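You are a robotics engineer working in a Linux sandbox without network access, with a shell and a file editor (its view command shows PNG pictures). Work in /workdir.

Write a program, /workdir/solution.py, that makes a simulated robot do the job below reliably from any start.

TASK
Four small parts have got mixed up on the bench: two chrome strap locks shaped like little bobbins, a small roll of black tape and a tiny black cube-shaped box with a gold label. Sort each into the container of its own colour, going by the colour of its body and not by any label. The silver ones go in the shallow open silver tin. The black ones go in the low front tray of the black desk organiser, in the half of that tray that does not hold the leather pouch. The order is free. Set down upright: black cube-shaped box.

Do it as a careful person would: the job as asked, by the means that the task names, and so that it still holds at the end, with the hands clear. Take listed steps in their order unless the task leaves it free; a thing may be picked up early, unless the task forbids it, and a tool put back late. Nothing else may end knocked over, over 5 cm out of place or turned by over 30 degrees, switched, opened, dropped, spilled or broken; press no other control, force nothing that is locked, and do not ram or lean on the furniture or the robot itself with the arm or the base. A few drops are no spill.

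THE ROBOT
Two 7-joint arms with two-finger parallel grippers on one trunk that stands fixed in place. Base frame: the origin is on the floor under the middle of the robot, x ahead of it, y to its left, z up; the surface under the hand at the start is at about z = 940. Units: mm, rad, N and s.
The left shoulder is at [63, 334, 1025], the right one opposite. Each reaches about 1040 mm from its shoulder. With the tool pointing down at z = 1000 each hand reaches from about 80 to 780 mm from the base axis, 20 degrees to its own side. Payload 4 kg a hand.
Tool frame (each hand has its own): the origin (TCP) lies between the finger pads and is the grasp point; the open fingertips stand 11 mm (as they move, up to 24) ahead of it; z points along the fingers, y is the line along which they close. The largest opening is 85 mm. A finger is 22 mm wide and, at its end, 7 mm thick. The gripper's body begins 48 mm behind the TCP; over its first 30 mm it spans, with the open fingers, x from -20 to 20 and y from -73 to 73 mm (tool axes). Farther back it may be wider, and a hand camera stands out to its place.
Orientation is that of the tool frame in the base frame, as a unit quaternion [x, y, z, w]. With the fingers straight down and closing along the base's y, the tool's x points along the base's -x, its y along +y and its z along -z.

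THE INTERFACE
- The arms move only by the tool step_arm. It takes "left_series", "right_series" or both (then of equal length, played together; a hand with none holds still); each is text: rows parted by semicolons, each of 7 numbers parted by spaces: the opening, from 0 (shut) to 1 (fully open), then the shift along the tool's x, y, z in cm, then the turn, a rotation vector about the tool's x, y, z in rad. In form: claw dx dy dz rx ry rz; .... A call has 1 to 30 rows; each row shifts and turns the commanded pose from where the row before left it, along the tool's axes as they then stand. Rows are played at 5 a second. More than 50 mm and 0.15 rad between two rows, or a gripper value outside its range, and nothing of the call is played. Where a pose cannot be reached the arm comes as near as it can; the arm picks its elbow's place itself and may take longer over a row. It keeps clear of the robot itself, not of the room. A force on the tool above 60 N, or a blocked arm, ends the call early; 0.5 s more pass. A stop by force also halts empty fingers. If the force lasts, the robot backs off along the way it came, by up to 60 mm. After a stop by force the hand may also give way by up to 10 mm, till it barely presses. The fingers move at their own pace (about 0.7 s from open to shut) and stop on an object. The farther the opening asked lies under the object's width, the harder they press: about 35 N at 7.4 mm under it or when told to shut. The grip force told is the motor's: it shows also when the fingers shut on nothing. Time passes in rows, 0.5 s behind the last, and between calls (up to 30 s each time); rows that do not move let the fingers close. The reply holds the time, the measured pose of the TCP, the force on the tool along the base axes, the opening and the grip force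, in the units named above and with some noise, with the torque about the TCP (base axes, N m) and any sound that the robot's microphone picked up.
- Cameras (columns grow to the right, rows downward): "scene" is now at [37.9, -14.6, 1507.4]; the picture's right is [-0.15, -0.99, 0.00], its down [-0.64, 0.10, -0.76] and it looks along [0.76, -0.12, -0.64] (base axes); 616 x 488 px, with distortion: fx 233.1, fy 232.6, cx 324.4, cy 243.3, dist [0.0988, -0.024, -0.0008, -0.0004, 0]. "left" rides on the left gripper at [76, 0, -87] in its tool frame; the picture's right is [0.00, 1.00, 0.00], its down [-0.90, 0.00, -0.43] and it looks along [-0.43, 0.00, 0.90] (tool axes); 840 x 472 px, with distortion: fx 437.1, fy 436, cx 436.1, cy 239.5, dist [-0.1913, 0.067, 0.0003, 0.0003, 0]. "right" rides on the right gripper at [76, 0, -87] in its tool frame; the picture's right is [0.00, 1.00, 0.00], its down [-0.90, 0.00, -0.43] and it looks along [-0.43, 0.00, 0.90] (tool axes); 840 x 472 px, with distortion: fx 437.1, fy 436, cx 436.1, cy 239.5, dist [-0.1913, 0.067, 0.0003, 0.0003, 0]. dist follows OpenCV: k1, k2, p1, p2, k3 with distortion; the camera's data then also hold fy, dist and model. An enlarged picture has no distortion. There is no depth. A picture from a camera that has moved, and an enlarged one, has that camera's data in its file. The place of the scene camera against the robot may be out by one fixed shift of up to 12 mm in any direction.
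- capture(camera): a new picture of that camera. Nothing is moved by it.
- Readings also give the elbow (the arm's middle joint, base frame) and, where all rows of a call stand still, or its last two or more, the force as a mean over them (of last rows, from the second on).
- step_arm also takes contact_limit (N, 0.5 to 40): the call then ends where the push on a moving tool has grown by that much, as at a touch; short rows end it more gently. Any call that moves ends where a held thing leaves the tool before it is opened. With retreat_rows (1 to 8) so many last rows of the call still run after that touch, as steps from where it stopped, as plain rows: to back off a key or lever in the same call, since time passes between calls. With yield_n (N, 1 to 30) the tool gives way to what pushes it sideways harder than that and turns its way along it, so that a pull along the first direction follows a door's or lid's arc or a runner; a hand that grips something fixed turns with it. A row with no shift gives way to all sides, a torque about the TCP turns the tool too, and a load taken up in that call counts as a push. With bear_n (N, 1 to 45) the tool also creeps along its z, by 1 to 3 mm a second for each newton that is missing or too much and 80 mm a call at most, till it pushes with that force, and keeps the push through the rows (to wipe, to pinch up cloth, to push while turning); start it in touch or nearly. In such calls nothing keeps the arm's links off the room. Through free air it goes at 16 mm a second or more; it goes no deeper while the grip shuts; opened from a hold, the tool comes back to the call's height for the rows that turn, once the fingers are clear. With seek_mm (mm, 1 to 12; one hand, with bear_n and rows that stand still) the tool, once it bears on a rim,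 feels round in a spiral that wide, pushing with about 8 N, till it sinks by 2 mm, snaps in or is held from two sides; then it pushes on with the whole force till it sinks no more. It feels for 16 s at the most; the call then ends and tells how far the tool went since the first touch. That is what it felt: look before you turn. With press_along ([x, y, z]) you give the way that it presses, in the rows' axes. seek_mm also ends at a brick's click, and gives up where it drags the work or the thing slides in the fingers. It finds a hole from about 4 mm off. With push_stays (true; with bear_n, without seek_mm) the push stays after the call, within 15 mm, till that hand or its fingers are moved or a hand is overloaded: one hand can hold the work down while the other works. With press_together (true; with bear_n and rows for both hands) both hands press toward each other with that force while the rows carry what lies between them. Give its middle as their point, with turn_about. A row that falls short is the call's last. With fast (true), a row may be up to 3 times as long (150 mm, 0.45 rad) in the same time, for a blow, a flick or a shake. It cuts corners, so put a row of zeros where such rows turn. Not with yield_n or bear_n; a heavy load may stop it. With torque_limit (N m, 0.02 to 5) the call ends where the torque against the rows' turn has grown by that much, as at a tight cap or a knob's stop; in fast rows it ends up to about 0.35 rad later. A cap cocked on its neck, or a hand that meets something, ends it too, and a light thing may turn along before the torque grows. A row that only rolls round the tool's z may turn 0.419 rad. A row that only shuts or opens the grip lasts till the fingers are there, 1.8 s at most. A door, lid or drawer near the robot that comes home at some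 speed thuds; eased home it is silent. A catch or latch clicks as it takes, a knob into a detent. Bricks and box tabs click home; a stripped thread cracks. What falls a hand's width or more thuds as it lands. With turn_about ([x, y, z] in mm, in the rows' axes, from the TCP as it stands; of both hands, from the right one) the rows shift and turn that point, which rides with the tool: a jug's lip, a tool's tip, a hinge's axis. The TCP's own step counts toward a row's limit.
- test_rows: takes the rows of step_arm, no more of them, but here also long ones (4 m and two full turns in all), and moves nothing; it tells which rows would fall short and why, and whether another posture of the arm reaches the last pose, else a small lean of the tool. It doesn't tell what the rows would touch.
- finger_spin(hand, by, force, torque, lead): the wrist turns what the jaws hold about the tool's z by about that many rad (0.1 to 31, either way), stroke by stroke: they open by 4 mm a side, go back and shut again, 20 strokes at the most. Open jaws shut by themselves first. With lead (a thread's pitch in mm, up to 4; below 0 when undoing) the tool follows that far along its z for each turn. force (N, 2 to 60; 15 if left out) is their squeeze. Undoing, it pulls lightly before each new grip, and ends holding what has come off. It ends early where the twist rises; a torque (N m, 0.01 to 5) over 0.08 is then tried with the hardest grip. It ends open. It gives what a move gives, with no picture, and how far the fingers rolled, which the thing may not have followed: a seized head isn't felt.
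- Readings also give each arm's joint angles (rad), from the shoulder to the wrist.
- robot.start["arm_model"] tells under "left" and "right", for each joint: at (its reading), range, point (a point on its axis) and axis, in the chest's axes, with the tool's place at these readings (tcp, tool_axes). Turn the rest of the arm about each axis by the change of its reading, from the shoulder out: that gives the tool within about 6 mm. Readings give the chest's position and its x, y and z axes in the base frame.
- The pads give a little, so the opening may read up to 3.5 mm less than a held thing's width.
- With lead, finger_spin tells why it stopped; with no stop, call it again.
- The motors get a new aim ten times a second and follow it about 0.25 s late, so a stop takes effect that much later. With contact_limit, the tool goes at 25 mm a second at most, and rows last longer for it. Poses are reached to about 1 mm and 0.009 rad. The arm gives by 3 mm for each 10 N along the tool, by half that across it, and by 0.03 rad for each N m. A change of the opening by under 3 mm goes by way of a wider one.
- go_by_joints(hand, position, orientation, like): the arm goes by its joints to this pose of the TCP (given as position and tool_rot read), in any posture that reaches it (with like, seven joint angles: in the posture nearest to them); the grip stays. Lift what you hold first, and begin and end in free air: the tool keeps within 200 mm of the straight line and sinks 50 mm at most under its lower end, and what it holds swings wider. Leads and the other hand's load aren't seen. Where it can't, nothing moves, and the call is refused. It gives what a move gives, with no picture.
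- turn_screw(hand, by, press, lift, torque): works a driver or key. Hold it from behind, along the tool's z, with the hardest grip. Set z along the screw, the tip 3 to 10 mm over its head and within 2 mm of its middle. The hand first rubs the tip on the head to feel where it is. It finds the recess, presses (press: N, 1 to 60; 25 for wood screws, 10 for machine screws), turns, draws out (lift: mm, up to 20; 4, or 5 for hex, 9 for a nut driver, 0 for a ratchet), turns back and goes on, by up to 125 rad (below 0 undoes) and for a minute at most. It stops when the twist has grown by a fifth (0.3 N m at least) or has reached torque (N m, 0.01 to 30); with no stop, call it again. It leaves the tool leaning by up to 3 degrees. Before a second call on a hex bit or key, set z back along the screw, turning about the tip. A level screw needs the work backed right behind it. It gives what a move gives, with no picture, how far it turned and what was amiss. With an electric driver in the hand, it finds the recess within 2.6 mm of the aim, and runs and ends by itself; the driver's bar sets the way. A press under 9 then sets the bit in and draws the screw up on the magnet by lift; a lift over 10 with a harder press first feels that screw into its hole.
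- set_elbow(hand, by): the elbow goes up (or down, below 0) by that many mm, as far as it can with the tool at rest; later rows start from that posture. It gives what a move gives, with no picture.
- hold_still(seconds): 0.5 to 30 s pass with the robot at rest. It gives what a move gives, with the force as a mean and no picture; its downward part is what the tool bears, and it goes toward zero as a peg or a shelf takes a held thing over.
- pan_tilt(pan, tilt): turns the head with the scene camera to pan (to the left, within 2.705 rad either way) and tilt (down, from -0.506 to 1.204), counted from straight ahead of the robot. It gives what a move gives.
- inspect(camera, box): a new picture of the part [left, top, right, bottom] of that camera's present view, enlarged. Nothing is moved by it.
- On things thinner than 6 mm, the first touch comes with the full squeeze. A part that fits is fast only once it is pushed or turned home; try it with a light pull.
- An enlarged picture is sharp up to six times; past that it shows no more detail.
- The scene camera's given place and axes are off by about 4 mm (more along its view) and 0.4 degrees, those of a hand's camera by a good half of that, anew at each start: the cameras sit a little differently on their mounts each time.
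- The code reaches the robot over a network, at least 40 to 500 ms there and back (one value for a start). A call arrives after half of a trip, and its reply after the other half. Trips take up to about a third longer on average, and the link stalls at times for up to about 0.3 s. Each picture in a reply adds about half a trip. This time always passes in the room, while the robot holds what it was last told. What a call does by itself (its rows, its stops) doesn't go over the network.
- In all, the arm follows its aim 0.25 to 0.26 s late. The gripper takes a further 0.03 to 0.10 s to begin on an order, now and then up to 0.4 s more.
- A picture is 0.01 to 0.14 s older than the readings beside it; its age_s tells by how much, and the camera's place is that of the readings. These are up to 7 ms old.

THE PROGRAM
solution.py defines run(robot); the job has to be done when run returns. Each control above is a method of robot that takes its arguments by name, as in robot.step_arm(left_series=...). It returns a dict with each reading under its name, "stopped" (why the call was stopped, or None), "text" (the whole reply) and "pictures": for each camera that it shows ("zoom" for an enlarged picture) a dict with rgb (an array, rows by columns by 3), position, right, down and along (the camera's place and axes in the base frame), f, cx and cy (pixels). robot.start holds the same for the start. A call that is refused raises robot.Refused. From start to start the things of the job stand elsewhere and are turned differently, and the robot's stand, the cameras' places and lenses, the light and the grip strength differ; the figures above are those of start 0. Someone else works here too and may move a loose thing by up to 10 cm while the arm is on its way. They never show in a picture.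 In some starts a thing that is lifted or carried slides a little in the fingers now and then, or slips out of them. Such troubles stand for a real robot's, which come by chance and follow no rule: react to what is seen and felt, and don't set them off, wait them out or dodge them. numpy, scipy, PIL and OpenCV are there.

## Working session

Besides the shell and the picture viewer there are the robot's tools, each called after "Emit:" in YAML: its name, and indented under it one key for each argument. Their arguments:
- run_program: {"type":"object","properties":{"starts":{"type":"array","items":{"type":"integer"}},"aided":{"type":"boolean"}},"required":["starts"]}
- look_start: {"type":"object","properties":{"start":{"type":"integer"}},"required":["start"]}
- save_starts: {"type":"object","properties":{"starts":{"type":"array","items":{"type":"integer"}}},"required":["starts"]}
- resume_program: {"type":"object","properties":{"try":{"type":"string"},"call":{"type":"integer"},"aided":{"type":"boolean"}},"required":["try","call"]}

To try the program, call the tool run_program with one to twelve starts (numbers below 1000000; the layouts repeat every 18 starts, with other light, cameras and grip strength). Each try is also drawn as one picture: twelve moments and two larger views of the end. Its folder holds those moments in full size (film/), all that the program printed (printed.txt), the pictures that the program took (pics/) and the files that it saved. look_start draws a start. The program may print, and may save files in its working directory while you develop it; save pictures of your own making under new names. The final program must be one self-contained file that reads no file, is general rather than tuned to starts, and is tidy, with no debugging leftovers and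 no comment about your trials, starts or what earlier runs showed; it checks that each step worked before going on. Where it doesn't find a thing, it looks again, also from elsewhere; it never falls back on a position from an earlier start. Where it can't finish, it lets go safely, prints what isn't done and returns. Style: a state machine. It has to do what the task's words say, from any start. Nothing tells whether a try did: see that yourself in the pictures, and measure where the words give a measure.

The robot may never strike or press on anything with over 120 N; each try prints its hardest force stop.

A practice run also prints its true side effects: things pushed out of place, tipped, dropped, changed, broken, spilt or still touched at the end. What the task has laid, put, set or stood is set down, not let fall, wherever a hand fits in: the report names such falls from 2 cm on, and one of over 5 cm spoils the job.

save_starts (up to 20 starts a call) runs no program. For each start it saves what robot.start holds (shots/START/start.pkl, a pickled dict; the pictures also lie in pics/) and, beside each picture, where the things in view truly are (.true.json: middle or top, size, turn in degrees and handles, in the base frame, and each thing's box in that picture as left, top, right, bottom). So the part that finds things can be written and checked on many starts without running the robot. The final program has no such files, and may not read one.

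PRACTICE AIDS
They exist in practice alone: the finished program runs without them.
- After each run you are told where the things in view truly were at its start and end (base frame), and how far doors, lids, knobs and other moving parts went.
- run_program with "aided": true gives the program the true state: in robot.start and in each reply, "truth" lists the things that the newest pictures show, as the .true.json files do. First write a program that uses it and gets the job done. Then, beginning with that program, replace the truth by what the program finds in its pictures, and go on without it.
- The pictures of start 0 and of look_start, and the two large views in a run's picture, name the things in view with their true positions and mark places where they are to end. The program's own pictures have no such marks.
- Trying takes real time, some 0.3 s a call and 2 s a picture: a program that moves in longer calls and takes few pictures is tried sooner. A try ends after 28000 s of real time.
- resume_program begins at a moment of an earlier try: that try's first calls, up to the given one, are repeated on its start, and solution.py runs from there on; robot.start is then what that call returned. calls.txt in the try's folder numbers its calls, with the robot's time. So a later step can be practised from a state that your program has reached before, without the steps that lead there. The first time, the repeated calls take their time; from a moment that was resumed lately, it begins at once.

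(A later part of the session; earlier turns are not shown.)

```bash
cd /workdir; cat src/a_head.py src/e_job.py
```

```text
"""Sort the strap locks into the tin, and the tape and the box into the organiser's front tray.

Things are found by fitting their outlines to the hand cameras' pictures. A state machine
(class Job) takes one part at a time through approach, grasp, carry, set down and verify.
Lengths are in mm and angles in rad, in the robot's base frame.
"""
from collections import namedtuple
from enum import Enum, auto
from functools import partial
from itertools import islice, product

import cv2
import numpy as np
from scipy.spatial.transform import Rotation

BENCH = 940.0
UP = np.array([0.0, 0.0, 1.0])
rad = np.radians


# ---------------------------------------------------------------- geometry

def wrap(angle, period=2 * np.pi):
    return (angle + period / 2) % period - period / 2


def ramp(value, zero, one):
    """0 at `zero`, 1 at `one`, linear in between."""
    return np.clip((value - zero) / (one - zero), 0, 1)


def apart(a, b):
    """Distance between two points as seen from above."""
    return float(np.hypot(a[0] - b[0], a[1] - b[1]))


def turned(yaw):
    c, s = np.cos(yaw), np.sin(yaw)
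    return np.array([[c, -s, 0], [s, c, 0], [0, 0, 1]])


def block(xs, ys, zs):
    """All points with these coordinates."""
    return np.stack(np.meshgrid(xs, ys, zs, indexing='ij'), -1).reshape(-1, 3).astype(float)


def grid(half, step):
    """A level square of offsets round the origin."""
    line = np.arange(-half, half + step / 2, step)
    return block(line, line, [0])


def rings(radius, *heights):
    angles = np.arange(24) * np.pi / 12
    return np.vstack([np.c_[radius * np.cos(angles), radius * np.sin(angles), np.full(24, z)]
                      for z in heights])


def spaced(corners, count):
    """Evenly spaced points along a closed polygon."""
    corners = np.vstack([corners, corners[:1]])
    run = np.r_[0, np.cumsum(np.linalg.norm(np.diff(corners, axis=0), axis=1))]
    stops = np.arange(count) * run[-1] / count
    return np.column_stack([np.interp(stops, run, column) for column in corners.T])


def oblong(half_x, half_y, radius, height, count):
    """A level loop in the form of a rectangle with round corners."""
    corner = rings(radius, height)
    return spaced(corner + np.sign(corner.round(6)) * [half_x - radius, half_y - radius, 0], count)


def toppled(pieces, angle):
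    """A model after falling over toward its x axis."""
    middle = UP * np.vstack(pieces)[:, 2].max() / 2
    pieces = [Rotation.from_rotvec([0, angle, 0]).apply(piece - middle) for piece in pieces]
    return [piece - UP * np.vstack(pieces)[:, 2].min() for piece in pieces]


def tip_ahead(opening):
    """How far the fingertips stand ahead of the TCP; the fingers swing on parallel links."""
    return np.sqrt(57.15 ** 2 - (opening / 2 - 5.4) ** 2) - 32.4


class Pose(namedtuple('Pose', 'at yaw lean')):
    """A hand pose with the fingers closing along a level line.

    With yaw and lean 0 they point down and close along y; lean swings them toward the yaw.
    """

    @property
    def axes(self):
        c, s = np.cos(self.lean), np.sin(self.lean)
        return turned(self.yaw) @ np.array([[-c, 0, s], [0, 1, 0], [-s, 0, -c]])

    def moved(self, shift):
        return self._replace(at=self.at + shift)

    def raised(self, distance):
        return self.moved(UP * distance)

    def backed(self, distance):
        return self.moved(-self.axes[:, 2] * distance)


def through(poses, step):
    """The way from the first pose through the others, in small steps."""
    path = []
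    for start, end in zip(poses, poses[1:]):
        count = np.ceil(max(1, np.linalg.norm(end.at - start.at) / step,
                            np.hypot(end.yaw - start.yaw, end.lean - start.lean) / 0.13))
        path += [Pose(*(a + (b - a) * k for a, b in zip(start, end))) for k in np.arange(1, count + 1) / count]
    return path


def pose_at(x, y, z, yaw_degrees, lean_degrees):
    return Pose(np.array([x, y, z], float), rad(yaw_degrees), rad(lean_degrees))


# ---------------------------------------------------------------- the job

class State(Enum):
    CHOOSE = auto()
    FIND_TRAY = auto()
    SURVEY = auto()
    APPROACH = auto()
    GRASP = auto()
    CARRY = auto()
    CHECK_TIN = auto()
    SET_DOWN = auto()
    VERIFY = auto()
    SEARCH = auto()
    RECOVER = auto()
    FINISH = auto()


class Job:
    """The state machine. Each state is the method of that name, and returns the next state."""

    MOST_TRIES, MOST_SETBACKS = 8, 20
    LEFT_REST = pose_at(480, 330, 1220, 15, 15)
    RIGHT_READY, RIGHT_REST = pose_at(420, -300, 1150, -15, 0), pose_at(250, -680, 1170, -85, 0)
    TRAY_AREA = np.array([750, 300, BENCH]), 260
    TRAY_LOOKOUTS = (LEFT_REST, pose_at(480, 230, 1200, 10, 25), pose_at(500, 420, 1200, 30, 25))
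    BENCH_AREA = np.array([520, -180, BENCH]), 400
    BENCH_LOOKOUTS = ((pose_at(270, -230, 1170, 0, -8), pose_at(420, -200, 1200, 0, 0),
                       pose_at(560, -150, 1180, 0, 5), pose_at(640, -170, 1150, 0, 17)),
                      (pose_at(530, -40, 1170, -30, 12), pose_at(400, -60, 1160, -70, 0),
                       pose_at(260, -80, 1160, -70, 0), pose_at(330, -360, 1160, -45, 0),
                       pose_at(520, -340, 1180, -15, 8)))

    def __init__(self, robot):
        self.robot = robot
        self.left = Arm(robot, 'left', self.LEFT_REST, self.LEFT_REST)
        self.right = Arm(robot, 'right', self.RIGHT_READY, self.RIGHT_REST)
        self.arm = self.left
        self.scene = Scene(self.left, self.right)
        self.tray_lookouts, self.bench_lookouts = list(self.TRAY_LOOKOUTS), list(self.BENCH_LOOKOUTS)
        self.survey_views = []
        self.part = self.transfer = None
        self.loaded = False
        self.looks = []

    def run(self):
        state, setbacks = State.CHOOSE, 0
        while state is not State.FINISH:
            try:
                state = getattr(self, state.name.lower())()
            except (Setback, self.robot.Refused) as setback:
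                print(f'Setback in {state.name}: {setback}')
                setbacks += 1
                state = State.RECOVER if setbacks < self.MOST_SETBACKS else State.FINISH
        self.finish()

    # States

    def choose(self):
        """Look for what is still unknown; then plan a transfer for the next part."""
        scene = self.scene
        self.part, self.transfer, self.looks = None, None, []
        if not scene.tray and self.tray_lookouts:
            return State.FIND_TRAY
        if not scene.complete and self.bench_lookouts:
            return State.SURVEY
        for part in scene.parts:
            container = scene.tin if part.goal == TIN else scene.tray
            if container and part.find and not part.done and part.tries < self.MOST_TRIES:
                part.tries += 1
                self.part, self.transfer = part, scene.plan(part)
                if self.transfer:
                    return State.APPROACH
        return State.FINISH

    def find_tray(self):
        """Find the organiser from afar, then measure it and see which half holds the pouch."""
        self.arm = self.left
        self.left.swing(self.tray_lookouts.pop(0))
        finds = search(self.look(), FRONT_TRAY, *self.TRAY_AREA)
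        if finds and finds[0].good:
            self.left.move(Pose(finds[0].place([-36, -30, 160]), finds[0].yaw, rad(15)))
            view = self.look()
            tray = refine(view, finds[0])
            above = [tray.place(block(np.arange(15, 56, 2), side * np.arange(60, 140, 2), [65])) for side in (-1, 1)]
            right, left = (np.percentile(view.read(view.tone, view.project(points)[None]), 97) for points in above)
            if tray.good and abs(left - right) > 0.6:
                self.scene.tray, self.scene.free_side = tray, np.sign(right - left)
        self.left.park()
        return State.CHOOSE

    def survey(self):
        """Photograph the bench from a row of places, and find the tin and the parts."""
        first, *rest = self.bench_lookouts.pop(0)
        self.engage(self.right).swing(first)
        self.survey_views.append(self.look())
        for pose in rest:
            self.right.move(pose)
            self.survey_views.append(self.look())
        self.scene.take_stock(self.survey_views, *self.BENCH_AREA)
        return State.CHOOSE

    def approach(self):
        """Come down to the part in steps, and set the aim right by a look at each."""
        arm, part = self.engage(self.transfer.arm), self.part
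        arm.travel(self.transfer.grasp.backed(HOVER), part.find.shape.grip.opening)
        for step in range(4):
            find = follow(self.look(), part.find)
            if find.score < 0.75 * find.shape.least:
                if not self.scene.failed_near(part.find.at):
                    print(f'The {part.kind} is not where it was seen.')
                    self.scene.failed_grasps.append((arm, self.transfer.grasp))
                    self.transfer = None
                    self.plan_search(part.find.at)
                    return State.SEARCH
                find = part.find    # a search from several sides has just found it here again
            shift = apart(find.at, part.find.at)
            part.find, self.transfer = find, self.transfer.aimed_at(find)
            if step and shift < 5:
                return State.GRASP
            arm.move(self.transfer.grasp.backed(NEAR), step=20)
        raise Setback(f'the place of the {part.kind} stays unsure')

    def grasp(self):
        """Close the fingers on the part, check its width and lift it."""
        arm, transfer = self.arm, self.transfer
        least, usual, most = transfer.source.shape.grip.widths
        if arm.move(transfer.grasp.backed(NEAR), transfer.grasp, step=5, touch=6):
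            if np.linalg.norm(arm.pose.at - transfer.grasp.at) > 8:
                raise Setback('the fingers met something')
            arm.move(arm.pose.backed(3))
        else:
            arm.settle(transfer.grasp)
        arm.grip(least - 7)
        if not (arm.holds and least <= arm.width <= most):
            arm.grip(transfer.source.shape.grip.opening)
            raise Setback(f'the fingers missed the {self.part.kind}')
        self.transfer, self.loaded, arm.trail = transfer.gripped_at(arm.pose.at), True, []
        if transfer.goal == TIN and arm.width > usual + 2:
            self.transfer = self.scene.replan(self.part, self.transfer)
        arm.move(transfer.lifted, step=15)
        self.check_hold()
        return State.CARRY

    def carry(self):
        route = self.scene.route(self.transfer, self.arm.pose, self.scene.room(self.part))
        if not route:
            raise Setback('there is no way within reach')
        self.arm.move(*route, step=30)
        self.check_hold()
        return State.CHECK_TIN if self.transfer.goal == TIN else State.SET_DOWN

    def check_tin(self):
        """See on the way down that the tin is still there, and follow it if it has been moved."""
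        for pose in (self.transfer.gate, None):
            if refine(self.look(), self.scene.tin).score < 0.4 and self.relocate_tin():
                self.transfer = self.scene.replan(self.part, self.transfer)
                return State.CARRY
            if pose:
                self.arm.move(pose, step=15)
        return State.SET_DOWN

    def set_down(self):
        """Lower the part till it rests, a little to the side if it meets a rim, and let go."""
        arm, transfer = self.arm, self.transfer
        for nudge in ((0, 0, 0), (4, 0, 0), (-4, 0, 0), (0, 6, 0), (0, -6, 0)):
            shift = turned(transfer.release.yaw) @ nudge
            gate = transfer.gate.moved(shift)
            if self.lower(gate, transfer.release.moved(shift)):
                self.part.find = transfer.target
                self.let_go(gate)
                return State.VERIFY
            arm.move(gate._replace(at=np.r_[arm.pose.at[:2], gate.at[2]]), step=15)
        self.scene.blocked_spots.append(transfer.target)
        raise Setback(f'the {self.part.kind} finds no place to rest')

    def verify(self):
        """See that the part is in its container. On the bench, the next approach looks at it."""
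        arm, part, transfer = self.arm, self.part, self.transfer
        if transfer.goal is None:
            return State.CHOOSE
        arm.opening = arm.FULL_OPENING
        arm.move(arm.drawn_back(transfer.gate, transfer.gate.at[2] + 45), step=20)
        if self.delivered(self.look()):
            return State.CHOOSE
        print(f'The {part.kind} does not show in the {part.goal}.')
        self.transfer = None
        self.plan_search(part.find.at)
        return State.SEARCH

    def search(self):
        """Take the next of the looks for a lost part."""
        if not self.looks:
            self.part.tries = self.MOST_TRIES
            return State.CHOOSE
        return State.CHOOSE if self.looks.pop(0)() else State.SEARCH

    def recover(self):
        """Put back what the hand holds, get the hand clear, and look for the part that it was after."""
        arm, transfer = self.arm, self.transfer
        arm.grip(arm.opening)
        if transfer:
            way = [pose.at for pose in reversed(arm.trail)] if self.loaded else []
            if self.loaded and not arm.holds:
                self.plan_search(*way, self.part.find.at)
            else:
                self.scene.failed_grasps.append((transfer.arm, transfer.grasp))
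                self.plan_search(self.part.find.at, *way)
            self.put_back()
            self.transfer = None
        arm.rise()
        arm.grip(arm.FULL_OPENING)
        arm.swing(arm.ready)
        return State.SEARCH if self.looks else State.CHOOSE

    def finish(self):
        """Let go safely, take the hands clear and tell what is not done."""
        for step in (self.put_back, self.arm.park):
            try:
                step()
            except (Setback, self.robot.Refused) as setback:
                print(f'Setback in {State.FINISH.name}: {setback}')
        for part in self.scene.parts:
            if not part.done:
                print(f'Not done: the {part.kind} was not seen in the {part.goal}.')
        if all(part.done for part in self.scene.parts):
            print('All four parts are in their containers.')

    # Steps that the states share

    def engage(self, arm):
        """Work with this arm, with the other one out of its way."""
        self.arm = self.right if arm is self.left else self.left
        self.arm.park()
        self.arm = arm
        return arm

    def look(self):
        view = self.arm.look()
        self.scene.map.add(view)
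        return view

    def views_of(self, point):
        """Views of a point of the bench from one side after another."""
        arm = next((arm for arm in (self.arm, self.right, self.left) if arm.vantages(point)), self.arm)
        for pose in arm.vantages(point):
            self.engage(arm).travel(pose)
            yield self.look()

    def plan_search(self, *places):
        """Line up the looks for a lost part: round these places and in its container, then all over."""
        leads = []
        for back, place in product((0, -90), places):
            lead = np.array([place[0] + back, place[1], BENCH])
            if all(apart(lead, other) > 80 for other in leads):
                leads.append(lead)
        self.looks = [partial(self.look_round, lead) for lead in leads]
        over_container = apart(places[0], self.scene.container_middle(self.part)) < 60
        self.looks.insert(0 if over_container else len(leads), self.look_in_container)
        self.looks += [partial(self.look_from, pose) for row in self.BENCH_LOOKOUTS for pose in row]

    def look_round(self, point):
        return any(self.recognise(view, point, 140) for view in islice(self.views_of(point), 1))

    def look_in_container(self):
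        return any(map(self.delivered, self.views_of(self.scene.container_middle(self.part))))

    def look_from(self, pose):
        self.engage(self.right).travel(pose)
        return self.recognise(self.look(), *self.BENCH_AREA)

    def recognise(self, view, centre, half):
        """Whether a view shows the lost part; close looks from several sides settle it and its stance."""
        part, shapes = self.part, ON_BENCH[self.part.kind]
        finds = [find for shape in shapes for find in search(view, shape, centre, half)]
        for candidate in self.scene.likely(part, finds)[:2]:
            views = list(self.views_of(candidate.at))
            fits = [confirmed(views, fit_near(each, shape, candidate.at), 3) for each in views for shape in shapes]
            for find in self.scene.likely(part, fits)[:1]:
                part.find = find
                return True
        return False

    def delivered(self, view):
        if self.part.goal == TIN:
            tin = fit_near(view, OPEN_TIN, self.scene.tin.at)
            if not tin.good:
                tin = next((find for find in search(view, OPEN_TIN, self.scene.tin.at, 140) if find.good), None)
            if not tin:
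                return False
            self.scene.move_tin(tin)
        return self.scene.tick_off(self.part, view)

    def relocate_tin(self):
        """Find the tin from higher up, and tell whether it has been moved."""
        arm, old = self.arm, self.scene.tin
        above = arm.drawn_back(arm.pose)
        for offset in ((0, 0, 0), (-90, 0, 0), (-40, -70, 0), (-40, 70, 0)):
            if arm.reaches(above.moved(offset), swivel=True):
                arm.move(above.moved(offset), step=30)
                self.check_hold()
                for tin in search(self.look(), OPEN_TIN, old.at, 140)[:1]:
                    if tin.good:
                        self.scene.move_tin(tin)
                        return apart(tin.at, old.at) > 6 or abs(wrap(tin.yaw - old.yaw, np.pi)) > 0.15
        raise Setback('the tin is not to be seen')

    def check_hold(self):
        if not self.arm.holds:
            raise Setback(f'the {self.part.kind} has slipped out')

    def lower(self, gate, rest):
        """Lower the held part from `gate`, and tell whether it came to rest where it should."""
        touched = (self.arm.move(gate, rest.raised(14), step=5, touch=4)
                   or self.arm.move(rest.raised(-12), step=2, touch=3))
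        self.check_hold()
        return touched and self.arm.pose.at[2] < rest.at[2] + 13

    def let_go(self, above):
        self.arm.grip(self.arm.width + self.transfer.source.shape.grip.play)
        if self.arm.holds:
            raise Setback('the fingers have not let go')
        self.loaded = False
        self.arm.move(above, step=15)

    def put_back(self):
        """Take a held part back the way it came and set it down; failing that, set it down on the spot."""
        arm = self.arm
        if self.loaded and arm.holds:
            grasp = self.transfer.grasp
            way = [pose for pose in reversed(arm.trail) if pose.at[2] > grasp.at[2] + NEAR]
            try:
                arm.move(*way, grasp.backed(NEAR), step=30)
                self.lower(grasp.backed(NEAR), grasp)
            except Setback:
                if arm.holds:
                    arm.move(arm.pose.raised(grasp.at[2] - 10 - arm.pose.at[2]), step=3, touch=3)
            self.let_go(arm.pose.backed(NEAR))
        self.loaded = False


def run(robot):
    Job(robot).run()
```

```bash
cd /workdir; dev/mk.sh; tail -5 solution.py; cat src/c_arm.py src/d_plan.py
```

```text
1310 solution.py
        self.loaded = False


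def run(robot):
    Job(robot).run()
# ---------------------------------------------------------------- moving

class Setback(Exception):
    """A step did not go as planned."""


class Arm:
    """One arm, moved through lists of poses."""

    FULL_OPENING = 85.0
    TRAVEL_HEIGHT = BENCH + 185

    def __init__(self, robot, side, ready, parked):
        self.robot, self.side, self.ready, self.parked = robot, side, ready, parked
        self.sign = 1 if side == 'left' else -1
        model = robot.start['arm_model'][side]
        shoulder, elbow, wrist = np.array(model['point'])[[1, 3, 5]]
        self.shoulder = shoulder + robot.start['chest position']
        self.upper, self.fore, self.hand = np.linalg.norm(
            [elbow - shoulder, wrist - elbow, model['tcp'] - wrist], axis=1)
        self.opening = self.FULL_OPENING
        self.trail = []
        self._read(robot.start, 0.0)
        self._aim_here()

    def _read(self, reply, yaw_near):
        self.axes = Rotation.from_quat(reply[f'{self.side}_tool_rot']).as_matrix()
        yaw = yaw_near + wrap(np.arctan2(-self.axes[0, 1], self.axes[1, 1]) - yaw_near)
        lean = np.arctan2(-self.axes[2, 0], -self.axes[2, 2])
        self.pose = Pose(np.array(reply[f'{self.side}_position'], float), yaw, lean)
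        self.width = reply[f'{self.side}_gripper_width']
        self.holds = self.width > 5 and reply[f'{self.side}_gripper_force'] > 5

    def _aim_here(self):
        """Rows count from the commanded pose, which is kept here as a place and axes."""
        self.aim = self.pose.at, self.axes

    def _joints(self, pose):
        """The joint angles that reach a pose with the elbow up, and the wrist's place from the shoulder."""
        _, closing, fingers = pose.axes.T
        wrist = pose.at - self.hand * fingers - self.shoulder
        span, azimuth = np.linalg.norm(wrist), np.arctan2(wrist[1], wrist[0])
        rise = np.arccos(np.clip((self.upper ** 2 + span ** 2 - self.fore ** 2) / (2 * self.upper * span), -1, 1))
        pitch = np.arccos(wrist[2] / span) - rise
        upper = turned(azimuth) @ [np.sin(pitch), 0, np.cos(pitch)]
        fore = wrist - self.upper * upper
        fore /= np.linalg.norm(fore)
        hinge = np.cross(fore, fingers)
        twist = np.arctan2(np.cross(closing, hinge) @ fingers, closing @ hinge)
        twist = self.sign * (pose.yaw - azimuth + wrap(twist - pose.yaw + azimuth))
        elbow, bend = np.arccos(np.clip([upper @ fore, fore @ fingers], -1, 1))
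        return np.array([-self.sign * azimuth, pitch, 0, elbow, 0, bend, np.pi - twist]), wrist

    def reaches(self, *poses, swivel=False):
        """Whether the poses are within easy reach; with `swivel` the elbow may help the wrist to roll."""
        for pose in poses:
            joints, wrist = self._joints(pose)
            clear_of_body = np.hypot(*wrist[:2]) > 110 and np.hypot(*(wrist + self.shoulder)[:2]) > 150
            if not (clear_of_body and 275 < np.linalg.norm(wrist) < 727 and joints[5] < 2
                    and rad(-150) < joints[6] < rad(188 if swivel else 170)):
                return False
        return True

    def drawn_back(self, pose, height=TRAVEL_HEIGHT):
        """The pose drawn back along the fingers, then straight up, toward a height, as far as the arm reaches."""
        for further in (Pose.backed, Pose.raised):
            while pose.at[2] < height and self.reaches(further(pose, 10), swivel=True):
                pose = further(pose, 10)
        return pose

    def vantages(self, point):
        """Poses from which the camera sees a point of the bench, each from another side."""
        azimuth = np.arctan2(*(point - self.shoulder)[1::-1])
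        fans = [[Pose(point, azimuth + self.sign * rad(turn), rad(lean)).backed(170 / np.cos(rad(lean)))
                 for lean in (0, 10, 20, 30)] for turn in (15, 55, 95)]
        return [reached[0] for fan in fans for reached in [list(filter(self.reaches, fan))] if reached]

    def move(self, *poses, step=45, touch=None):
        """Go through the poses. With `touch` (N), stop at a touch and tell whether there was one."""
        path = through([self.pose._replace(at=self.aim[0]), *poses], step)
        limit = {'contact_limit': touch} if touch else {}
        for first in range(0, len(path), 30):
            part = path[first:first + 30]
            reply = self.robot.step_arm(**self._series(part), **limit)
            here = np.array(reply[f'{self.side}_position'])
            misses = np.linalg.norm([pose.at for pose in part] - here, axis=1)
            arrived = not reply['stopped'] and misses[-1] < 10
            last = len(part) - 1 if arrived else misses.argmin()
            self._read(reply, part[last].yaw)
            self.trail += [] if touch else part[:last + 1]
            if not arrived or abs(self.pose.yaw - part[-1].yaw) > 0.1:
                self._aim_here()
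                if touch and 'as was asked' in (reply['stopped'] or ''):
                    return True
                raise Setback(reply['stopped'] or f'the {self.side} arm fell short')
            self._aim_between(part[-1])
        return False

    def settle(self, pose):
        """Take up the last millimetres by which a slow move has missed its pose."""
        if np.linalg.norm(self.pose.at - pose.at) > 1.5:
            self.aim = self.pose.at, self.aim[1]
            self.move(pose)

    def _aim_between(self, goal):
        """Trust the commanded pose more than the noisy reading, without drifting off it."""
        error = Rotation.from_matrix(goal.axes.T @ self.axes).as_rotvec()
        self.aim = goal.at + 0.2 * (self.pose.at - goal.at), goal.axes @ Rotation.from_rotvec(0.2 * error).as_matrix()

    def _series(self, poses):
        (at, axes), rows = self.aim, []
        for pose in poses:
            turn = Rotation.from_matrix(axes.T @ pose.axes).as_rotvec()
            rows.append([self.opening / self.FULL_OPENING, *(axes.T @ (pose.at - at) / 10), *turn])
            at, axes = pose.at, pose.axes
        return {f'{self.side}_series': '; '.join(' '.join(f'{value:.5f}' for value in row) for row in rows)}

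    def travel(self, pose, opening=FULL_OPENING):
        """Take the empty hand up, over and down to a pose."""
        if self.is_parked and self.parked is not self.ready:
            self.swing(self.ready)
        up, over = self.drawn_back(self.pose), self.drawn_back(pose)
        self.opening = opening
        if self.reaches(*through([up, over], 45), swivel=True):
            self.move(up, over, pose)
        else:
            self.move(up)
            self.swing(over)
            self.move(pose)

    def rise(self):
        """Draw the hand back from the bench; if that falls short, lift it straight up."""
        try:
            self.move(self.drawn_back(self.pose), step=30)
        except Setback:
            self.move(self.pose.raised(max(0, BENCH + 140 - self.pose.at[2])), step=30)

    def swing(self, pose):
        """Go to a pose high over the bench by the joints, which also sets the posture right."""
        like = np.clip(self._joints(pose)[0], -3.04, 3.04)
        try:
            reply = self.robot.go_by_joints(hand=self.side, position=pose.at.tolist(), like=like.tolist(),
                                            orientation=Rotation.from_matrix(pose.axes).as_quat().tolist())
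        except self.robot.Refused:
            self.move(pose)
            return
        self._read(reply, pose.yaw)
        self._aim_here()
        if reply['stopped']:
            raise Setback(reply['stopped'])

    @property
    def is_parked(self):
        return np.linalg.norm(self.pose.at - self.parked.at) < 20

    def park(self):
        if not self.is_parked:
            self.travel(self.ready)
        if not self.is_parked:
            self.swing(self.parked)

    def grip(self, opening):
        """Set the fingers, wait for them and read the hand."""
        self.opening = float(np.clip(opening, 0, self.FULL_OPENING))
        row = f'{self.opening / self.FULL_OPENING:.4f} 0 0 0 0 0 0'
        self._read(self.robot.step_arm(**{f'{self.side}_series': row}), self.pose.yaw)

    def look(self):
        picture = self.robot.capture(camera=self.side)['pictures'][self.side]
        return View(picture, self.pose, self.width, self.holds)


# ---------------------------------------------------------------- planning

HOVER, NEAR = 75, 30                        # the hand looks at a part from so far back
CARRY_HEIGHT = 58                           # of a part's foot above the bench
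FLOOR = {TIN: 4, TRAY: 8, None: 0}          # of a goal above the bench; None is the bench itself
GATE = {TIN: 25, TRAY: 56, None: 20}        # the last stretch, which goes straight down
TIN_WALLS = np.array([41.5, 29])
TRAY_SPOTS = {TAPE: (35, 47), BOX: (36.5, 103)}   # behind the tray's front, and from its middle
TRAY_LANE = (-26, -183)                     # where the bare strip along the tray's front begins
QUARTER_TURNS = ((-45, 45), (-55, 35), (45, -45), (35, -55))


def holding(find, yaw, lean):
    """The pose of a hand that holds a part."""
    grip = find.shape.grip
    tips = find.at + turned(yaw) @ [grip.ahead, 0, grip.tip + 11 * abs(np.sin(lean))]
    return Pose(tips, yaw, lean).backed(tip_ahead(grip.widths[1]))


def fitting_yaws(find):
    every = find.shape.grip.every
    count = rad(300) // every
    return wrap(find.yaw, every) + every * np.arange(-count, count + 1)


def hand_points(pose, opening):
    """Points on the fingertips, and points on the rest of the hand, the camera and its line of sight."""
    gap = opening / 2
    tips = block((-11, 11), (-gap - 6, -gap, gap, gap + 6), [tip_ahead(opening)])
    rest = np.vstack([block([0], (-gap - 30, gap + 30), [-22]), block((-20, 20), (-70, 70), [-60]),
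                      block([85], (-45, 0, 45), [-75]), [[15, 0, -5], [28, 0, -25]]])
    return [pose.at + points @ pose.axes.T for points in (tips, rest)]


def clutter(points, room):
    """How near points come to other things; the lower ones count more."""
    return (ramp(points[:, 2], BENCH + 110, BENCH + 30) ** 3 * ramp(room.gap(points), 10, 0)).sum()


class Part:
    """One of the things to sort, and where it was last seen."""

    def __init__(self, kind, goal):
        self.kind, self.goal = kind, goal
        self.find = None
        self.done = False
        self.tries = 0


class Transfer(namedtuple('Transfer', 'arm goal source grasp target release')):
    """An arm takes a part from `source` to `target`, which is in the goal or on the bench."""

    def aimed_at(self, find):
        turn = wrap(find.yaw - self.source.yaw, find.shape.grip.every)
        return self._replace(source=find, grasp=holding(find, self.grasp.yaw + turn, self.grasp.lean))

    def gripped_at(self, at):
        """The release moves ahead by as much as the hand has stood ahead of its aim at the grasp."""
        ahead = (at - self.grasp.at) @ turned(self.grasp.yaw) * [1, 0, 0]
        return self._replace(release=self.release.moved(turned(self.release.yaw) @ ahead))

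    @property
    def lifted(self):
        return self.grasp.backed(CARRY_HEIGHT / np.cos(self.grasp.lean))

    @property
    def gate(self):
        return self.release.raised(GATE[self.goal])


class Scene:
    """What is known of the bench, and the plans that follow from it."""

    def __init__(self, left, right):
        self.arms = {TIN: (right, left), TRAY: (left, right)}
        self.parts = [Part(LOCKS, TIN), Part(LOCKS, TIN), Part(TAPE, TRAY), Part(BOX, TRAY)]
        self.map = BenchMap()
        self.tin = self.tray = self.free_side = None
        self.failed_grasps, self.blocked_spots = [], []

    @property
    def complete(self):
        return bool(self.tin) and all(part.find for part in self.parts)

    def others(self, part):
        return [other.find for other in self.parts if other.find and other is not part]

    def room(self, part):
        tin = [self.tin] if self.tin and not self.in_tin(part.find.at, -10) else []
        return Room(self.map, tin + self.others(part), part.find)

    def failed_near(self, point):
        return [(arm, pose) for arm, pose in self.failed_grasps if apart(pose.at, point) < 30]

    def in_tin(self, point, margin):
        return bool(self.tin) and (abs(self.tin.local(point)[:2]) < TIN_WALLS + margin).all()

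    def in_organiser(self, point):
        return bool(self.tray) and (abs(self.tray.local(point)[:2] - [100, 0]) < [100, 160]).all()

    def is_loose(self, find, part):
        """Whether a find is outside the part's container, and is none of the other parts."""
        return (not self.in_organiser(find.at) and not (part.goal == TIN and self.in_tin(find.at, 5))
                and all(apart(find.at, other.at) > other.shape.radius + 6 for other in self.others(part)))

    def take_stock(self, views, centre, half):
        """Find the tin and the parts that have not been seen yet."""
        def candidates(shape):
            finds = distinct(find for view in views for find in search(view, shape, centre, half))
            return [find for find in distinct(confirmed(views, find, 2) for find in finds[:10]) if find.good]

        self.tin = self.tin or next(iter(candidates(OPEN_TIN)), None)
        missing = [part for part in self.parts if not part.find]
        finds = {kind: candidates(ON_BENCH[kind][0]) for kind in {part.kind for part in missing}}
        for part in reversed(missing):
            part.find = next((find for find in finds[part.kind] if self.is_loose(find, part)), None)

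    def likely(self, part, finds):
        """The finds that may be a lost part; it takes more at a place that was not seen bare before."""
        room, front = self.room(part), self.map.front
        doubts = (0.11 * max(ramp(room.gap(find.at), 18, 10), find.at[0] < front) for find in finds)
        return distinct(find for find, doubt in zip(finds, doubts)
                        if self.is_loose(find, part) and find.score - doubt >= find.shape.least)

    def move_tin(self, tin):
        """Take the tin, and what lies in it, to be at a new place."""
        tin = tin._replace(yaw=self.tin.yaw + wrap(tin.yaw - self.tin.yaw, np.pi))
        for part in self.parts:
            if part.find and self.in_tin(part.find.at, 0):
                part.find = part.find._replace(at=tin.place(self.tin.local(part.find.at)))
        self.tin = tin

    def container_middle(self, part):
        return self.tin.at if part.goal == TIN else self.tray.place([33, 80 * self.free_side, 0])

    def tick_off(self, part, view):
        """Mark a part as done if a view shows it in its container, beside those that came before."""
        shapes = IN_CONTAINER[part.kind]
        if part.goal == TIN:
            places = self.tin.place(block((-24, -8, 8, 24), (-10, 10), [FLOOR[TIN]]))
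            finds = [fit_near(view, shape, place, 8) for shape in shapes for place in places]
            finds = [find for find in finds if self.in_tin(find.at, -7)]
        else:
            places = self.tray.place(block([33], self.free_side * np.array([40, 66, 92, 118]), [FLOOR[TRAY]]))
            finds = [fit_near(view, shape, place) for shape in shapes for place in places]
        finds = distinct([find for find in finds if find.good], 16)
        expected = [other for other in self.parts if other.kind == part.kind and (other.done or other is part)]
        if len(finds) >= len(expected):
            for other, find in zip(expected, finds):
                other.find, other.done = find, True
        return part.done

    def plan(self, part):
        """The next transfer for a part: into its container, or else to a better place on the bench."""
        room = self.room(part)
        direct = self._onward(part, part.find, room)
        if direct:
            return direct
        find = part.find
        leans = [(lean, lean) for lean in find.shape.grip.leans]
        relays = self._transfers(part, find, None, self._free_spots(find, find.shape, room), leans, room)
        return next((relay for relay in islice(relays, 30) if self._onward(part, relay.target, room)), None)

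    def replan(self, part, transfer):
        """A transfer that is under way, with a new release in the tin; the held lock may tilt a little."""
        room, arm, spots = self.room(part), transfer.arm, self._spots(part, transfer.source)
        options = [(cost + 5 * abs(pose.lean - transfer.grasp.lean) + 0.1 * abs(pose.yaw - arm.pose.yaw), pose, target)
                   for lean in LOCK_GRIP.leans if abs(lean - np.degrees(transfer.grasp.lean)) < 25
                   for cost, pose, target in self._releases(arm, TIN, spots, lean, arm.width, room)]
        if not options:
            raise Setback('the tin is out of reach')
        _, release, target = min(options, key=lambda option: option[0])
        return transfer._replace(release=release, target=target)

    def _onward(self, part, find, room):
        """The best transfer that stands a lying box up, or that takes any other part to its container."""
        if find.shape is LYING_BOX:
            options = self._transfers(part, find, None, self._free_spots(find, STANDING_BOX, room), QUARTER_TURNS, room)
        else:
            leans = [(lean, lean) for lean in find.shape.grip.leans]
            options = self._transfers(part, find, part.goal, self._spots(part, find), leans, room)
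        return next(options, None)

    def _spots(self, part, find):
        if part.goal == TIN:
            x = 13 if find.shape.lying else 17
            return [find._replace(at=self.tin.place([side * x, 0, FLOOR[TIN]])) for side in (-1, 1)]
        x, y = TRAY_SPOTS[part.kind]
        return [find._replace(at=self.tray.place([x, y * self.free_side, FLOOR[TRAY]]))]

    @staticmethod
    def _free_spots(find, shape, room):
        """Roomy places in the middle of the bench, which both arms reach."""
        places = block(np.arange(300, 600, 15), np.arange(-320, -30, 15), [BENCH])
        spots = [Find(min(free, 90) - 0.1 * apart(place, find.at), shape, place, 0.0)
                 for place, free in zip(places, room.gap(places)) if free > 40]
        return distinct(spots, 70)[:4]

    def _grasps(self, arm, find, lean, room):
        for yaw in fitting_yaws(find):
            pose = holding(find, yaw, rad(lean))
            points = np.vstack(hand_points(pose, find.shape.grip.opening))
            if room.admits(points) and arm.reaches(pose, pose.backed(HOVER)):
                failures = sum(other is arm and abs(yaw - failed.yaw) < 0.5
                               for other, failed in self.failed_near(pose.at))
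                lengthwise = find.shape.lying * abs(np.sin(yaw - find.yaw))
                yield clutter(points, room) + 0.08 * abs(yaw) + lengthwise + failures, pose

    def _releases(self, arm, goal, spots, lean, width, room):
        yaws = [self.tray.yaw] if goal == TRAY else rad(np.arange(-270, 271, 15))
        for spot, yaw in product(spots, yaws):
            pose = holding(spot, yaw, rad(lean))
            gate = pose.raised(GATE[goal])
            tips, rest = hand_points(pose, spot.shape.grip.widths[-1])
            if goal == TRAY and arm.reaches(pose, gate, swivel=True):
                yield 0, pose, spot
            elif room.admits(rest) and arm.reaches(pose, gate, gate.backed(60)):
                pinch = self._pinch(spot, yaw, width) if goal == TIN else 0
                if np.isfinite(pinch):
                    yield pinch + 0.3 * clutter(np.vstack([tips, rest]), room), pose, spot

    def _pinch(self, spot, yaw, width):
        """How tight it gets between the tin's walls and the other lock; endless if the fingers would jam."""
        half = (width + spot.shape.grip.play) / 2 + 12
        points = spot._replace(yaw=yaw).place(block((-11, 0, 11), (-half, 0, half), [0]))
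        inside = abs(self.tin.local(points)[:, :2])
        if inside[:, 1].max() > TIN_WALLS[1] - 2:
            return np.inf
        taken = [part.find for part in self.parts if part.find and self.in_tin(part.find.at, 0)] + self.blocked_spots
        gaps = [apart(point, find.at) - find.shape.radius for find in taken for point in points]
        return 3 * ramp(min(gaps + [(TIN_WALLS - inside).min()]), 7, -23)

    def _transfers(self, part, find, goal, spots, leans, room):
        """The transfers that are within reach, best first."""
        options = []
        for (arm_rank, arm), (lean, last_lean) in product(enumerate(self.arms[part.goal]), leans):
            if goal == TRAY and arm_rank:
                continue
            releases = list(self._releases(arm, goal, spots, last_lean, find.shape.grip.widths[1], room))
            for cost, grasp in self._grasps(arm, find, lean, room) if releases else ():
                if lean != last_lean and grasp.axes[:, 2] @ turned(find.yaw)[:, 0] > 0:
                    continue
                for more, release, spot in releases:
                    turn = release.yaw - grasp.yaw
                    options.append((cost + more + 0.1 * abs(turn) + (last_lean / 40) ** 2 + 2 * arm_rank,
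                                    Transfer(arm, goal, find, grasp, spot._replace(yaw=find.yaw + turn), release)))
        options.sort(key=lambda option: option[0])
        return (transfer for _, transfer in options[:60] if self.route(transfer, transfer.lifted, room))

    def route(self, transfer, start, room):
        """The way of a held part to above its target, as much as may be over bare bench; or None."""
        gate = transfer.gate
        if transfer.goal == TRAY:
            x, first = TRAY_LANE
            ending = [gate.moved(self.tray.place([x, y, FLOOR[TRAY]]) - transfer.target.at)
                      for y in (first, self.tray.local(transfer.target.at)[1])]
        else:
            rise = CARRY_HEIGHT - FLOOR[transfer.goal] - GATE[transfer.goal]
            ending = [gate.backed(rise / np.cos(gate.lean))]
        middle = Pose(*((a + b) / 2 for a, b in zip(start, ending[0])))

        def cost(via):
            legs = (np.linspace(via.at, end.at, 12) for end in (start, ending[0]))
            return sum(apart(leg[0], leg[-1]) * (1 + 2 * ramp(room.gap(leg), 35, 0).mean()) for leg in legs)

        for via in sorted((middle.moved(offset) for offset in grid(120, 40)), key=cost)[:12]:
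            if transfer.arm.reaches(*through([start, via, *ending], 60), swivel=True):
                return [via, *ending]
        return None
```

Emit:
run_program:
  starts: [132,133,134,135,136,137,138,139,140,141,142,143]

```text
start 132: the program ran to its end; ended at 166 s after 81 calls; force stops 0; side effects: none; picture: runs/028_start132/film.png
truly, at the start (base frame, mm): chrome strap lock middle [381.0, -58.0, 952.0], turned 82.0 degrees; pick tin middle [723.0, -59.0, 950.0], turned 34.0 degrees; chrome strap lock middle [463.0, -182.0, 952.0], turned 125.0 degrees; roll of black tape middle [338.0, -144.0, 949.0], turned 162.0 degrees; black shim box middle [520.0, -220.0, 959.0], turned 0.0 degrees; seventh string fine tuner middle [418.0, 138.0, 1011.0], turned to -0.0 degrees (shut -900.0, open 900.0); sixth string fine tuner middle [428.0, 137.0, 1010.0], turned to -0.0 degrees (shut -900.0, open 900.0); fifth string fine tuner middle [439.0, 136.0, 1010.0], turned to -0.0 degrees (shut -900.0, open 900.0); fourth string fine tuner middle [449.0, 135.0, 1010.0], turned to -0.0 degrees (shut -900.0, open 900.0); third string fine tuner middle [460.0, 134.0, 1010.0], turned to -0.0 degrees (shut -900.0, open 900.0); second string fine tuner middle [470.0, 132.0, 1010.0], turned to -0.0 degrees (shut -900.0, open 900.0); floating bridge middle [451.0, 157.0, 1002.0], turned to 0.0 degrees (shut 0.0, open 11.0); first string fine tuner middle [481.0, 131.0, 1011.0], turned to -0.0 degrees (shut -900.0, open 900.0); strap button middle [443.0, 58.0, 966.0], turned to -0.0 degrees (shut 0.0, open 360.0); pale green cloth middle [342.0, 41.0, 949.0], its own corners [[354.0, 79.0, 945.0], [390.0, 48.0, 965.0], [334.0, -10.0, 943.0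], [290.0, 36.0, 946.0]], 98% lying open; guitar volume knob middle [535.0, 164.0, 1009.0], turned to 0.0 degrees (shut 0.0, open 300.0)
truly, at the end (base frame, mm): chrome strap lock middle [709.0, -65.0, 956.0], turned 82.0 degrees; pick tin middle [723.0, -59.0, 950.0], turned 34.0 degrees; chrome strap lock middle [739.0, -48.0, 956.0], turned 125.0 degrees; roll of black tape middle [817.0, 298.0, 957.0], turned 161.0 degrees; organiser front tray top [816.0, 260.0, 944.0], turned 0.0 degrees; black shim box middle [816.0, 240.0, 967.0], turned -1.0 degrees; electric guitar middle [477.0, 546.0, 1024.0], turned -4.0 degrees; high b string middle [494.0, 492.0, 1055.0], slid to -0.0 (shut 0.0, open 3.0); third string middle [486.0, 493.0, 1055.0], slid to -0.0 (shut 0.0, open 3.0); high e string middle [503.0, 491.0, 1055.0], slid to -0.0 (shut 0.0, open 3.0); fourth string middle [477.0, 493.0, 1055.0], slid to -0.0 (shut 0.0, open 3.0); fifth string middle [468.0, 494.0, 1055.0], slid to -0.0 (shut 0.0, open 3.0); low e string middle [460.0, 494.0, 1055.0], slid to -0.0 (shut 0.0, open 3.0); low b string middle [451.0, 495.0, 1055.0], slid to -0.0 (shut 0.0, open 3.0); tremolo arm middle [556.0, 172.0, 1040.0], turned to 0.1 degrees (shut 0.0, open -100.0); pickup switch middle [563.0, 192.0, 1014.0], turned to 30.0 degrees (shut -30.0, open 30.0)
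truly, parts that move: seventh string fine tuner turns from -900 (shut) to 900 (open) degrees: -0 at the start, -0 to -0 on the way, -0 at the end; sixth string fine tuner turns from -900 (shut) to 900 (open) degrees: -0 at the start, -0 to -0 on the way, -0 at the end; fifth string fine tuner turns from -900 (shut) to 900 (open) degrees: -0 at the start, -0 to -0 on the way, -0 at the end; fourth string fine tuner turns from -900 (shut) to 900 (open) degrees: -0 at the start, -0 to -0 on the way, -0 at the end; third string fine tuner turns from -900 (shut) to 900 (open) degrees: -0 at the start, -0 to -0 on the way, -0 at the end; second string fine tuner turns from -900 (shut) to 900 (open) degrees: -0 at the start, -0 to -0 on the way, -0 at the end; floating bridge turns from 0 (shut) to 11 (open) degrees: 0 at the start, 0 to 0 on the way, 0 at the end; first string fine tuner turns from -900 (shut) to 900 (open) degrees: -0 at the start, -0 to -0 on the way, -0 at the end
All four parts are in their containers.

start 133: the program ran to its end; ended at 159 s after 79 calls; force stops 0; side effects: none; picture: runs/028_start133/film.png
truly, at the start (base frame, mm): chrome strap lock middle [413.0, -178.0, 952.0], turned 159.0 degrees; pick tin middle [590.0, -85.0, 950.0], turned 104.0 degrees; chrome strap lock middle [314.0, -318.0, 952.0], turned -79.0 degrees; roll of black tape middle [229.0, -239.0, 949.0], turned 58.0 degrees; organiser front tray top [766.0, 210.0, 944.0], turned 0.0 degrees; black shim box middle [470.0, -270.0, 959.0], turned 0.0 degrees; tremolo arm middle [506.0, 122.0, 1040.0], turned to 0.1 degrees (shut 0.0, open -100.0); first string fine tuner middle [431.0, 81.0, 1011.0], turned to -0.0 degrees (shut -900.0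, open 900.0); second string fine tuner middle [420.0, 82.0, 1010.0], turned to -0.0 degrees (shut -900.0, open 900.0); third string fine tuner middle [410.0, 84.0, 1010.0], turned to -0.0 degrees (shut -900.0, open 900.0); fourth string fine tuner middle [399.0, 85.0, 1010.0], turned to -0.0 degrees (shut -900.0, open 900.0); guitar volume knob middle [485.0, 114.0, 1009.0], turned to 0.0 degrees (shut 0.0, open 300.0); fifth string fine tuner middle [389.0, 86.0, 1010.0], turned to -0.0 degrees (shut -900.0, open 900.0); guitar tone knob middle [519.0, 68.0, 1004.0], turned to 300.0 degrees (shut 0.0, open 300.0); sixth string fine tuner middle [378.0, 87.0, 1010.0], turned to -0.0 degrees (shut -900.0, open 900.0); floating bridge middle [401.0, 107.0, 1002.0], turned to 0.0 degrees (shut 0.0, open 11.0)
truly, at the end (base frame, mm): chrome strap lock middle [594.0, -102.0, 956.0], turned 159.0 degrees; pick tin middle [590.0, -85.0, 950.0], turned 104.0 degrees; chrome strap lock middle [586.0, -69.0, 956.0], turned -87.0 degrees; roll of black tape middle [766.0, 246.0, 957.0], turned 62.0 degrees; organiser front tray top [766.0, 210.0, 944.0], turned 0.0 degrees; black shim box middle [766.0, 187.0, 967.0], turned 0.0 degrees; high e string middle [453.0, 441.0, 1055.0], slid to -0.0 (shut 0.0, open 3.0); high b string middle [444.0, 442.0, 1055.0], slid to -0.0 (shut 0.0, open 3.0); third string middle [436.0, 443.0, 1055.0], slid to -0.0 (shut 0.0, open 3.0); fourth string middle [427.0, 443.0, 1055.0], slid to -0.0 (shut 0.0, open 3.0); fifth string middle [418.0, 444.0, 1055.0], slid to -0.0 (shut 0.0, open 3.0); low e string middle [410.0, 444.0, 1055.0], slid to -0.0 (shut 0.0, open 3.0); low b string middle [401.0, 445.0, 1055.0], slid to -0.0 (shut 0.0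, open 3.0); electric guitar middle [427.0, 496.0, 1024.0], turned -4.0 degrees; tremolo arm middle [506.0, 122.0, 1040.0], turned to 0.1 degrees (shut 0.0, open -100.0); rubber work mat middle [444.0, 341.0, 941.0], turned 0.0 degrees
truly, parts that move: tremolo arm turns from 0 (shut) to -100 (open) degrees: 0.1 at the start, 0.1 to 0.1 on the way, 0.1 at the end; first string fine tuner turns from -900 (shut) to 900 (open) degrees: -0 at the start, -0 to -0 on the way, -0 at the end; second string fine tuner turns from -900 (shut) to 900 (open) degrees: -0 at the start, -0 to -0 on the way, -0 at the end; third string fine tuner turns from -900 (shut) to 900 (open) degrees: -0 at the start, -0 to -0 on the way, -0 at the end; fourth string fine tuner turns from -900 (shut) to 900 (open) degrees: -0 at the start, -0 to -0 on the way, -0 at the end; guitar volume knob turns from 0 (shut) to 300 (open) degrees: 0 at the start, 0 to 0 on the way, 0 at the end; fifth string fine tuner turns from -900 (shut) to 900 (open) degrees: -0 at the start, -0 to -0 on the way, -0 at the end; guitar tone knob turns from 0 (shut) to 300 (open) degrees: 300 at the start, 300 to 300 on the way, 300 at the end
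All four parts are in their containers.

start 134: the program ran to its end; ended at 143 s after 80 calls; force stops 0; side effects: none; picture: runs/028_start134/film.png
truly, at the start (base frame, mm): chrome strap lock middle [388.0, -70.0, 952.0], turned -158.0 degrees; pick tin middle [570.0, -40.0, 950.0], turned 90.0 degrees; chrome strap lock middle [383.0, -267.0, 952.0], turned -19.0 degrees; roll of black tape middle [186.0, -184.0, 949.0], turned -85.0 degrees; organiser front tray top [716.0, 260.0, 944.0], turned 0.0 degrees; black shim box middle [420.0, -220.0, 959.0], turned 0.0 degrees; first string fine tuner middle [381.0, 131.0, 1011.0], turned to -0.0 degrees (shut -900.0, open 900.0); second string fine tuner middle [370.0, 132.0, 1010.0], turned to -0.0 degrees (shut -900.0, open 900.0); third string fine tuner middle [360.0, 134.0, 1010.0], turned to -0.0 degrees (shut -900.0, open 900.0); fourth string fine tuner middle [349.0, 135.0, 1010.0], turned to -0.0 degrees (shut -900.0, open 900.0); fifth string fine tuner middle [339.0, 136.0, 1010.0], turned to -0.0 degrees (shut -900.0, open 900.0); sixth string fine tuner middle [328.0, 137.0, 1010.0], turned to -0.0 degrees (shut -900.0, open 900.0); seventh string fine tuner middle [318.0, 138.0, 1011.0], turned to -0.0 degrees (shut -900.0, open 900.0); tremolo arm middle [456.0, 172.0, 1040.0], turned to 0.1 degrees (shut 0.0, open -100.0); floating bridge middle [351.0, 157.0, 1002.0], turned to 0.0 degrees (shut 0.0, open 11.0); guitar tone knob middle [469.0, 118.0, 1004.0], turned to 300.0 degrees (shut 0.0, open 300.0)
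truly, at the end (base frame, mm): chrome strap lock middle [570.0, -29.0, 956.0], turned -159.0 degrees; pick tin middle [570.0, -40.0, 950.0], turned 90.0 degrees; chrome strap lock middle [568.0, -59.0, 956.0], turned -18.0 degrees; roll of black tape middle [715.0, 296.0, 957.0], turned -85.0 degrees; organiser front tray top [716.0, 260.0, 944.0], turned 0.0 degrees; black shim box middle [714.0, 238.0, 967.0], turned 0.0 degrees; tremolo arm middle [456.0, 172.0, 1040.0], turned to 0.1 degrees (shut 0.0, open -100.0); high e string middle [403.0, 491.0, 1055.0], slid to -0.0 (shut 0.0, open 3.0); high b string middle [394.0, 492.0, 1055.0], slid to -0.0 (shut 0.0, open 3.0); pickup switch middle [463.0, 192.0, 1014.0], turned to 30.0 degrees (shut -30.0, open 30.0); fourth string middle [377.0, 493.0, 1055.0], slid to -0.0 (shut 0.0, open 3.0); electric guitar middle [377.0, 546.0, 1024.0], turned -4.0 degrees; fifth string middle [368.0, 494.0, 1055.0], slid to -0.0 (shut 0.0, open 3.0); low e string middle [360.0, 494.0, 1055.0], slid to -0.0 (shut 0.0, open 3.0); low b string middle [351.0, 495.0, 1055.0], slid to -0.0 (shut 0.0, open 3.0); guitar volume knob middle [435.0, 164.0, 1009.0], turned to 0.0 degrees (shut 0.0, open 300.0)
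truly, parts that move: first string fine tuner turns from -900 (shut) to 900 (open) degrees: -0 at the start, -0 to -0 on the way, -0 at the end; second string fine tuner turns from -900 (shut) to 900 (open) degrees: -0 at the start, -0 to -0 on the way, -0 at the end; third string fine tuner turns from -900 (shut) to 900 (open) degrees: -0 at the start, -0 to -0 on the way, -0 at the end; fourth string fine tuner turns from -900 (shut) to 900 (open) degrees: -0 at the start, -0 to -0 on the way, -0 at the end; fifth string fine tuner turns from -900 (shut) to 900 (open) degrees: -0 at the start, -0 to -0 on the way, -0 at the end; sixth string fine tuner turns from -900 (shut) to 900 (open) degrees: -0 at the start, -0 to -0 on the way, -0 at the end; seventh string fine tuner turns from -900 (shut) to 900 (open) degrees: -0 at the start, -0 to -0 on the way, -0 at the end; tremolo arm turns from 0 (shut) to -100 (open) degrees: 0.1 at the start, 0.1 to 0.1 on the way, 0.1 at the end
All four parts are in their containers.

start 135: the program ran to its end; ended at 190 s after 92 calls; force stops 0; side effects: none; picture: runs/028_start135/film.png
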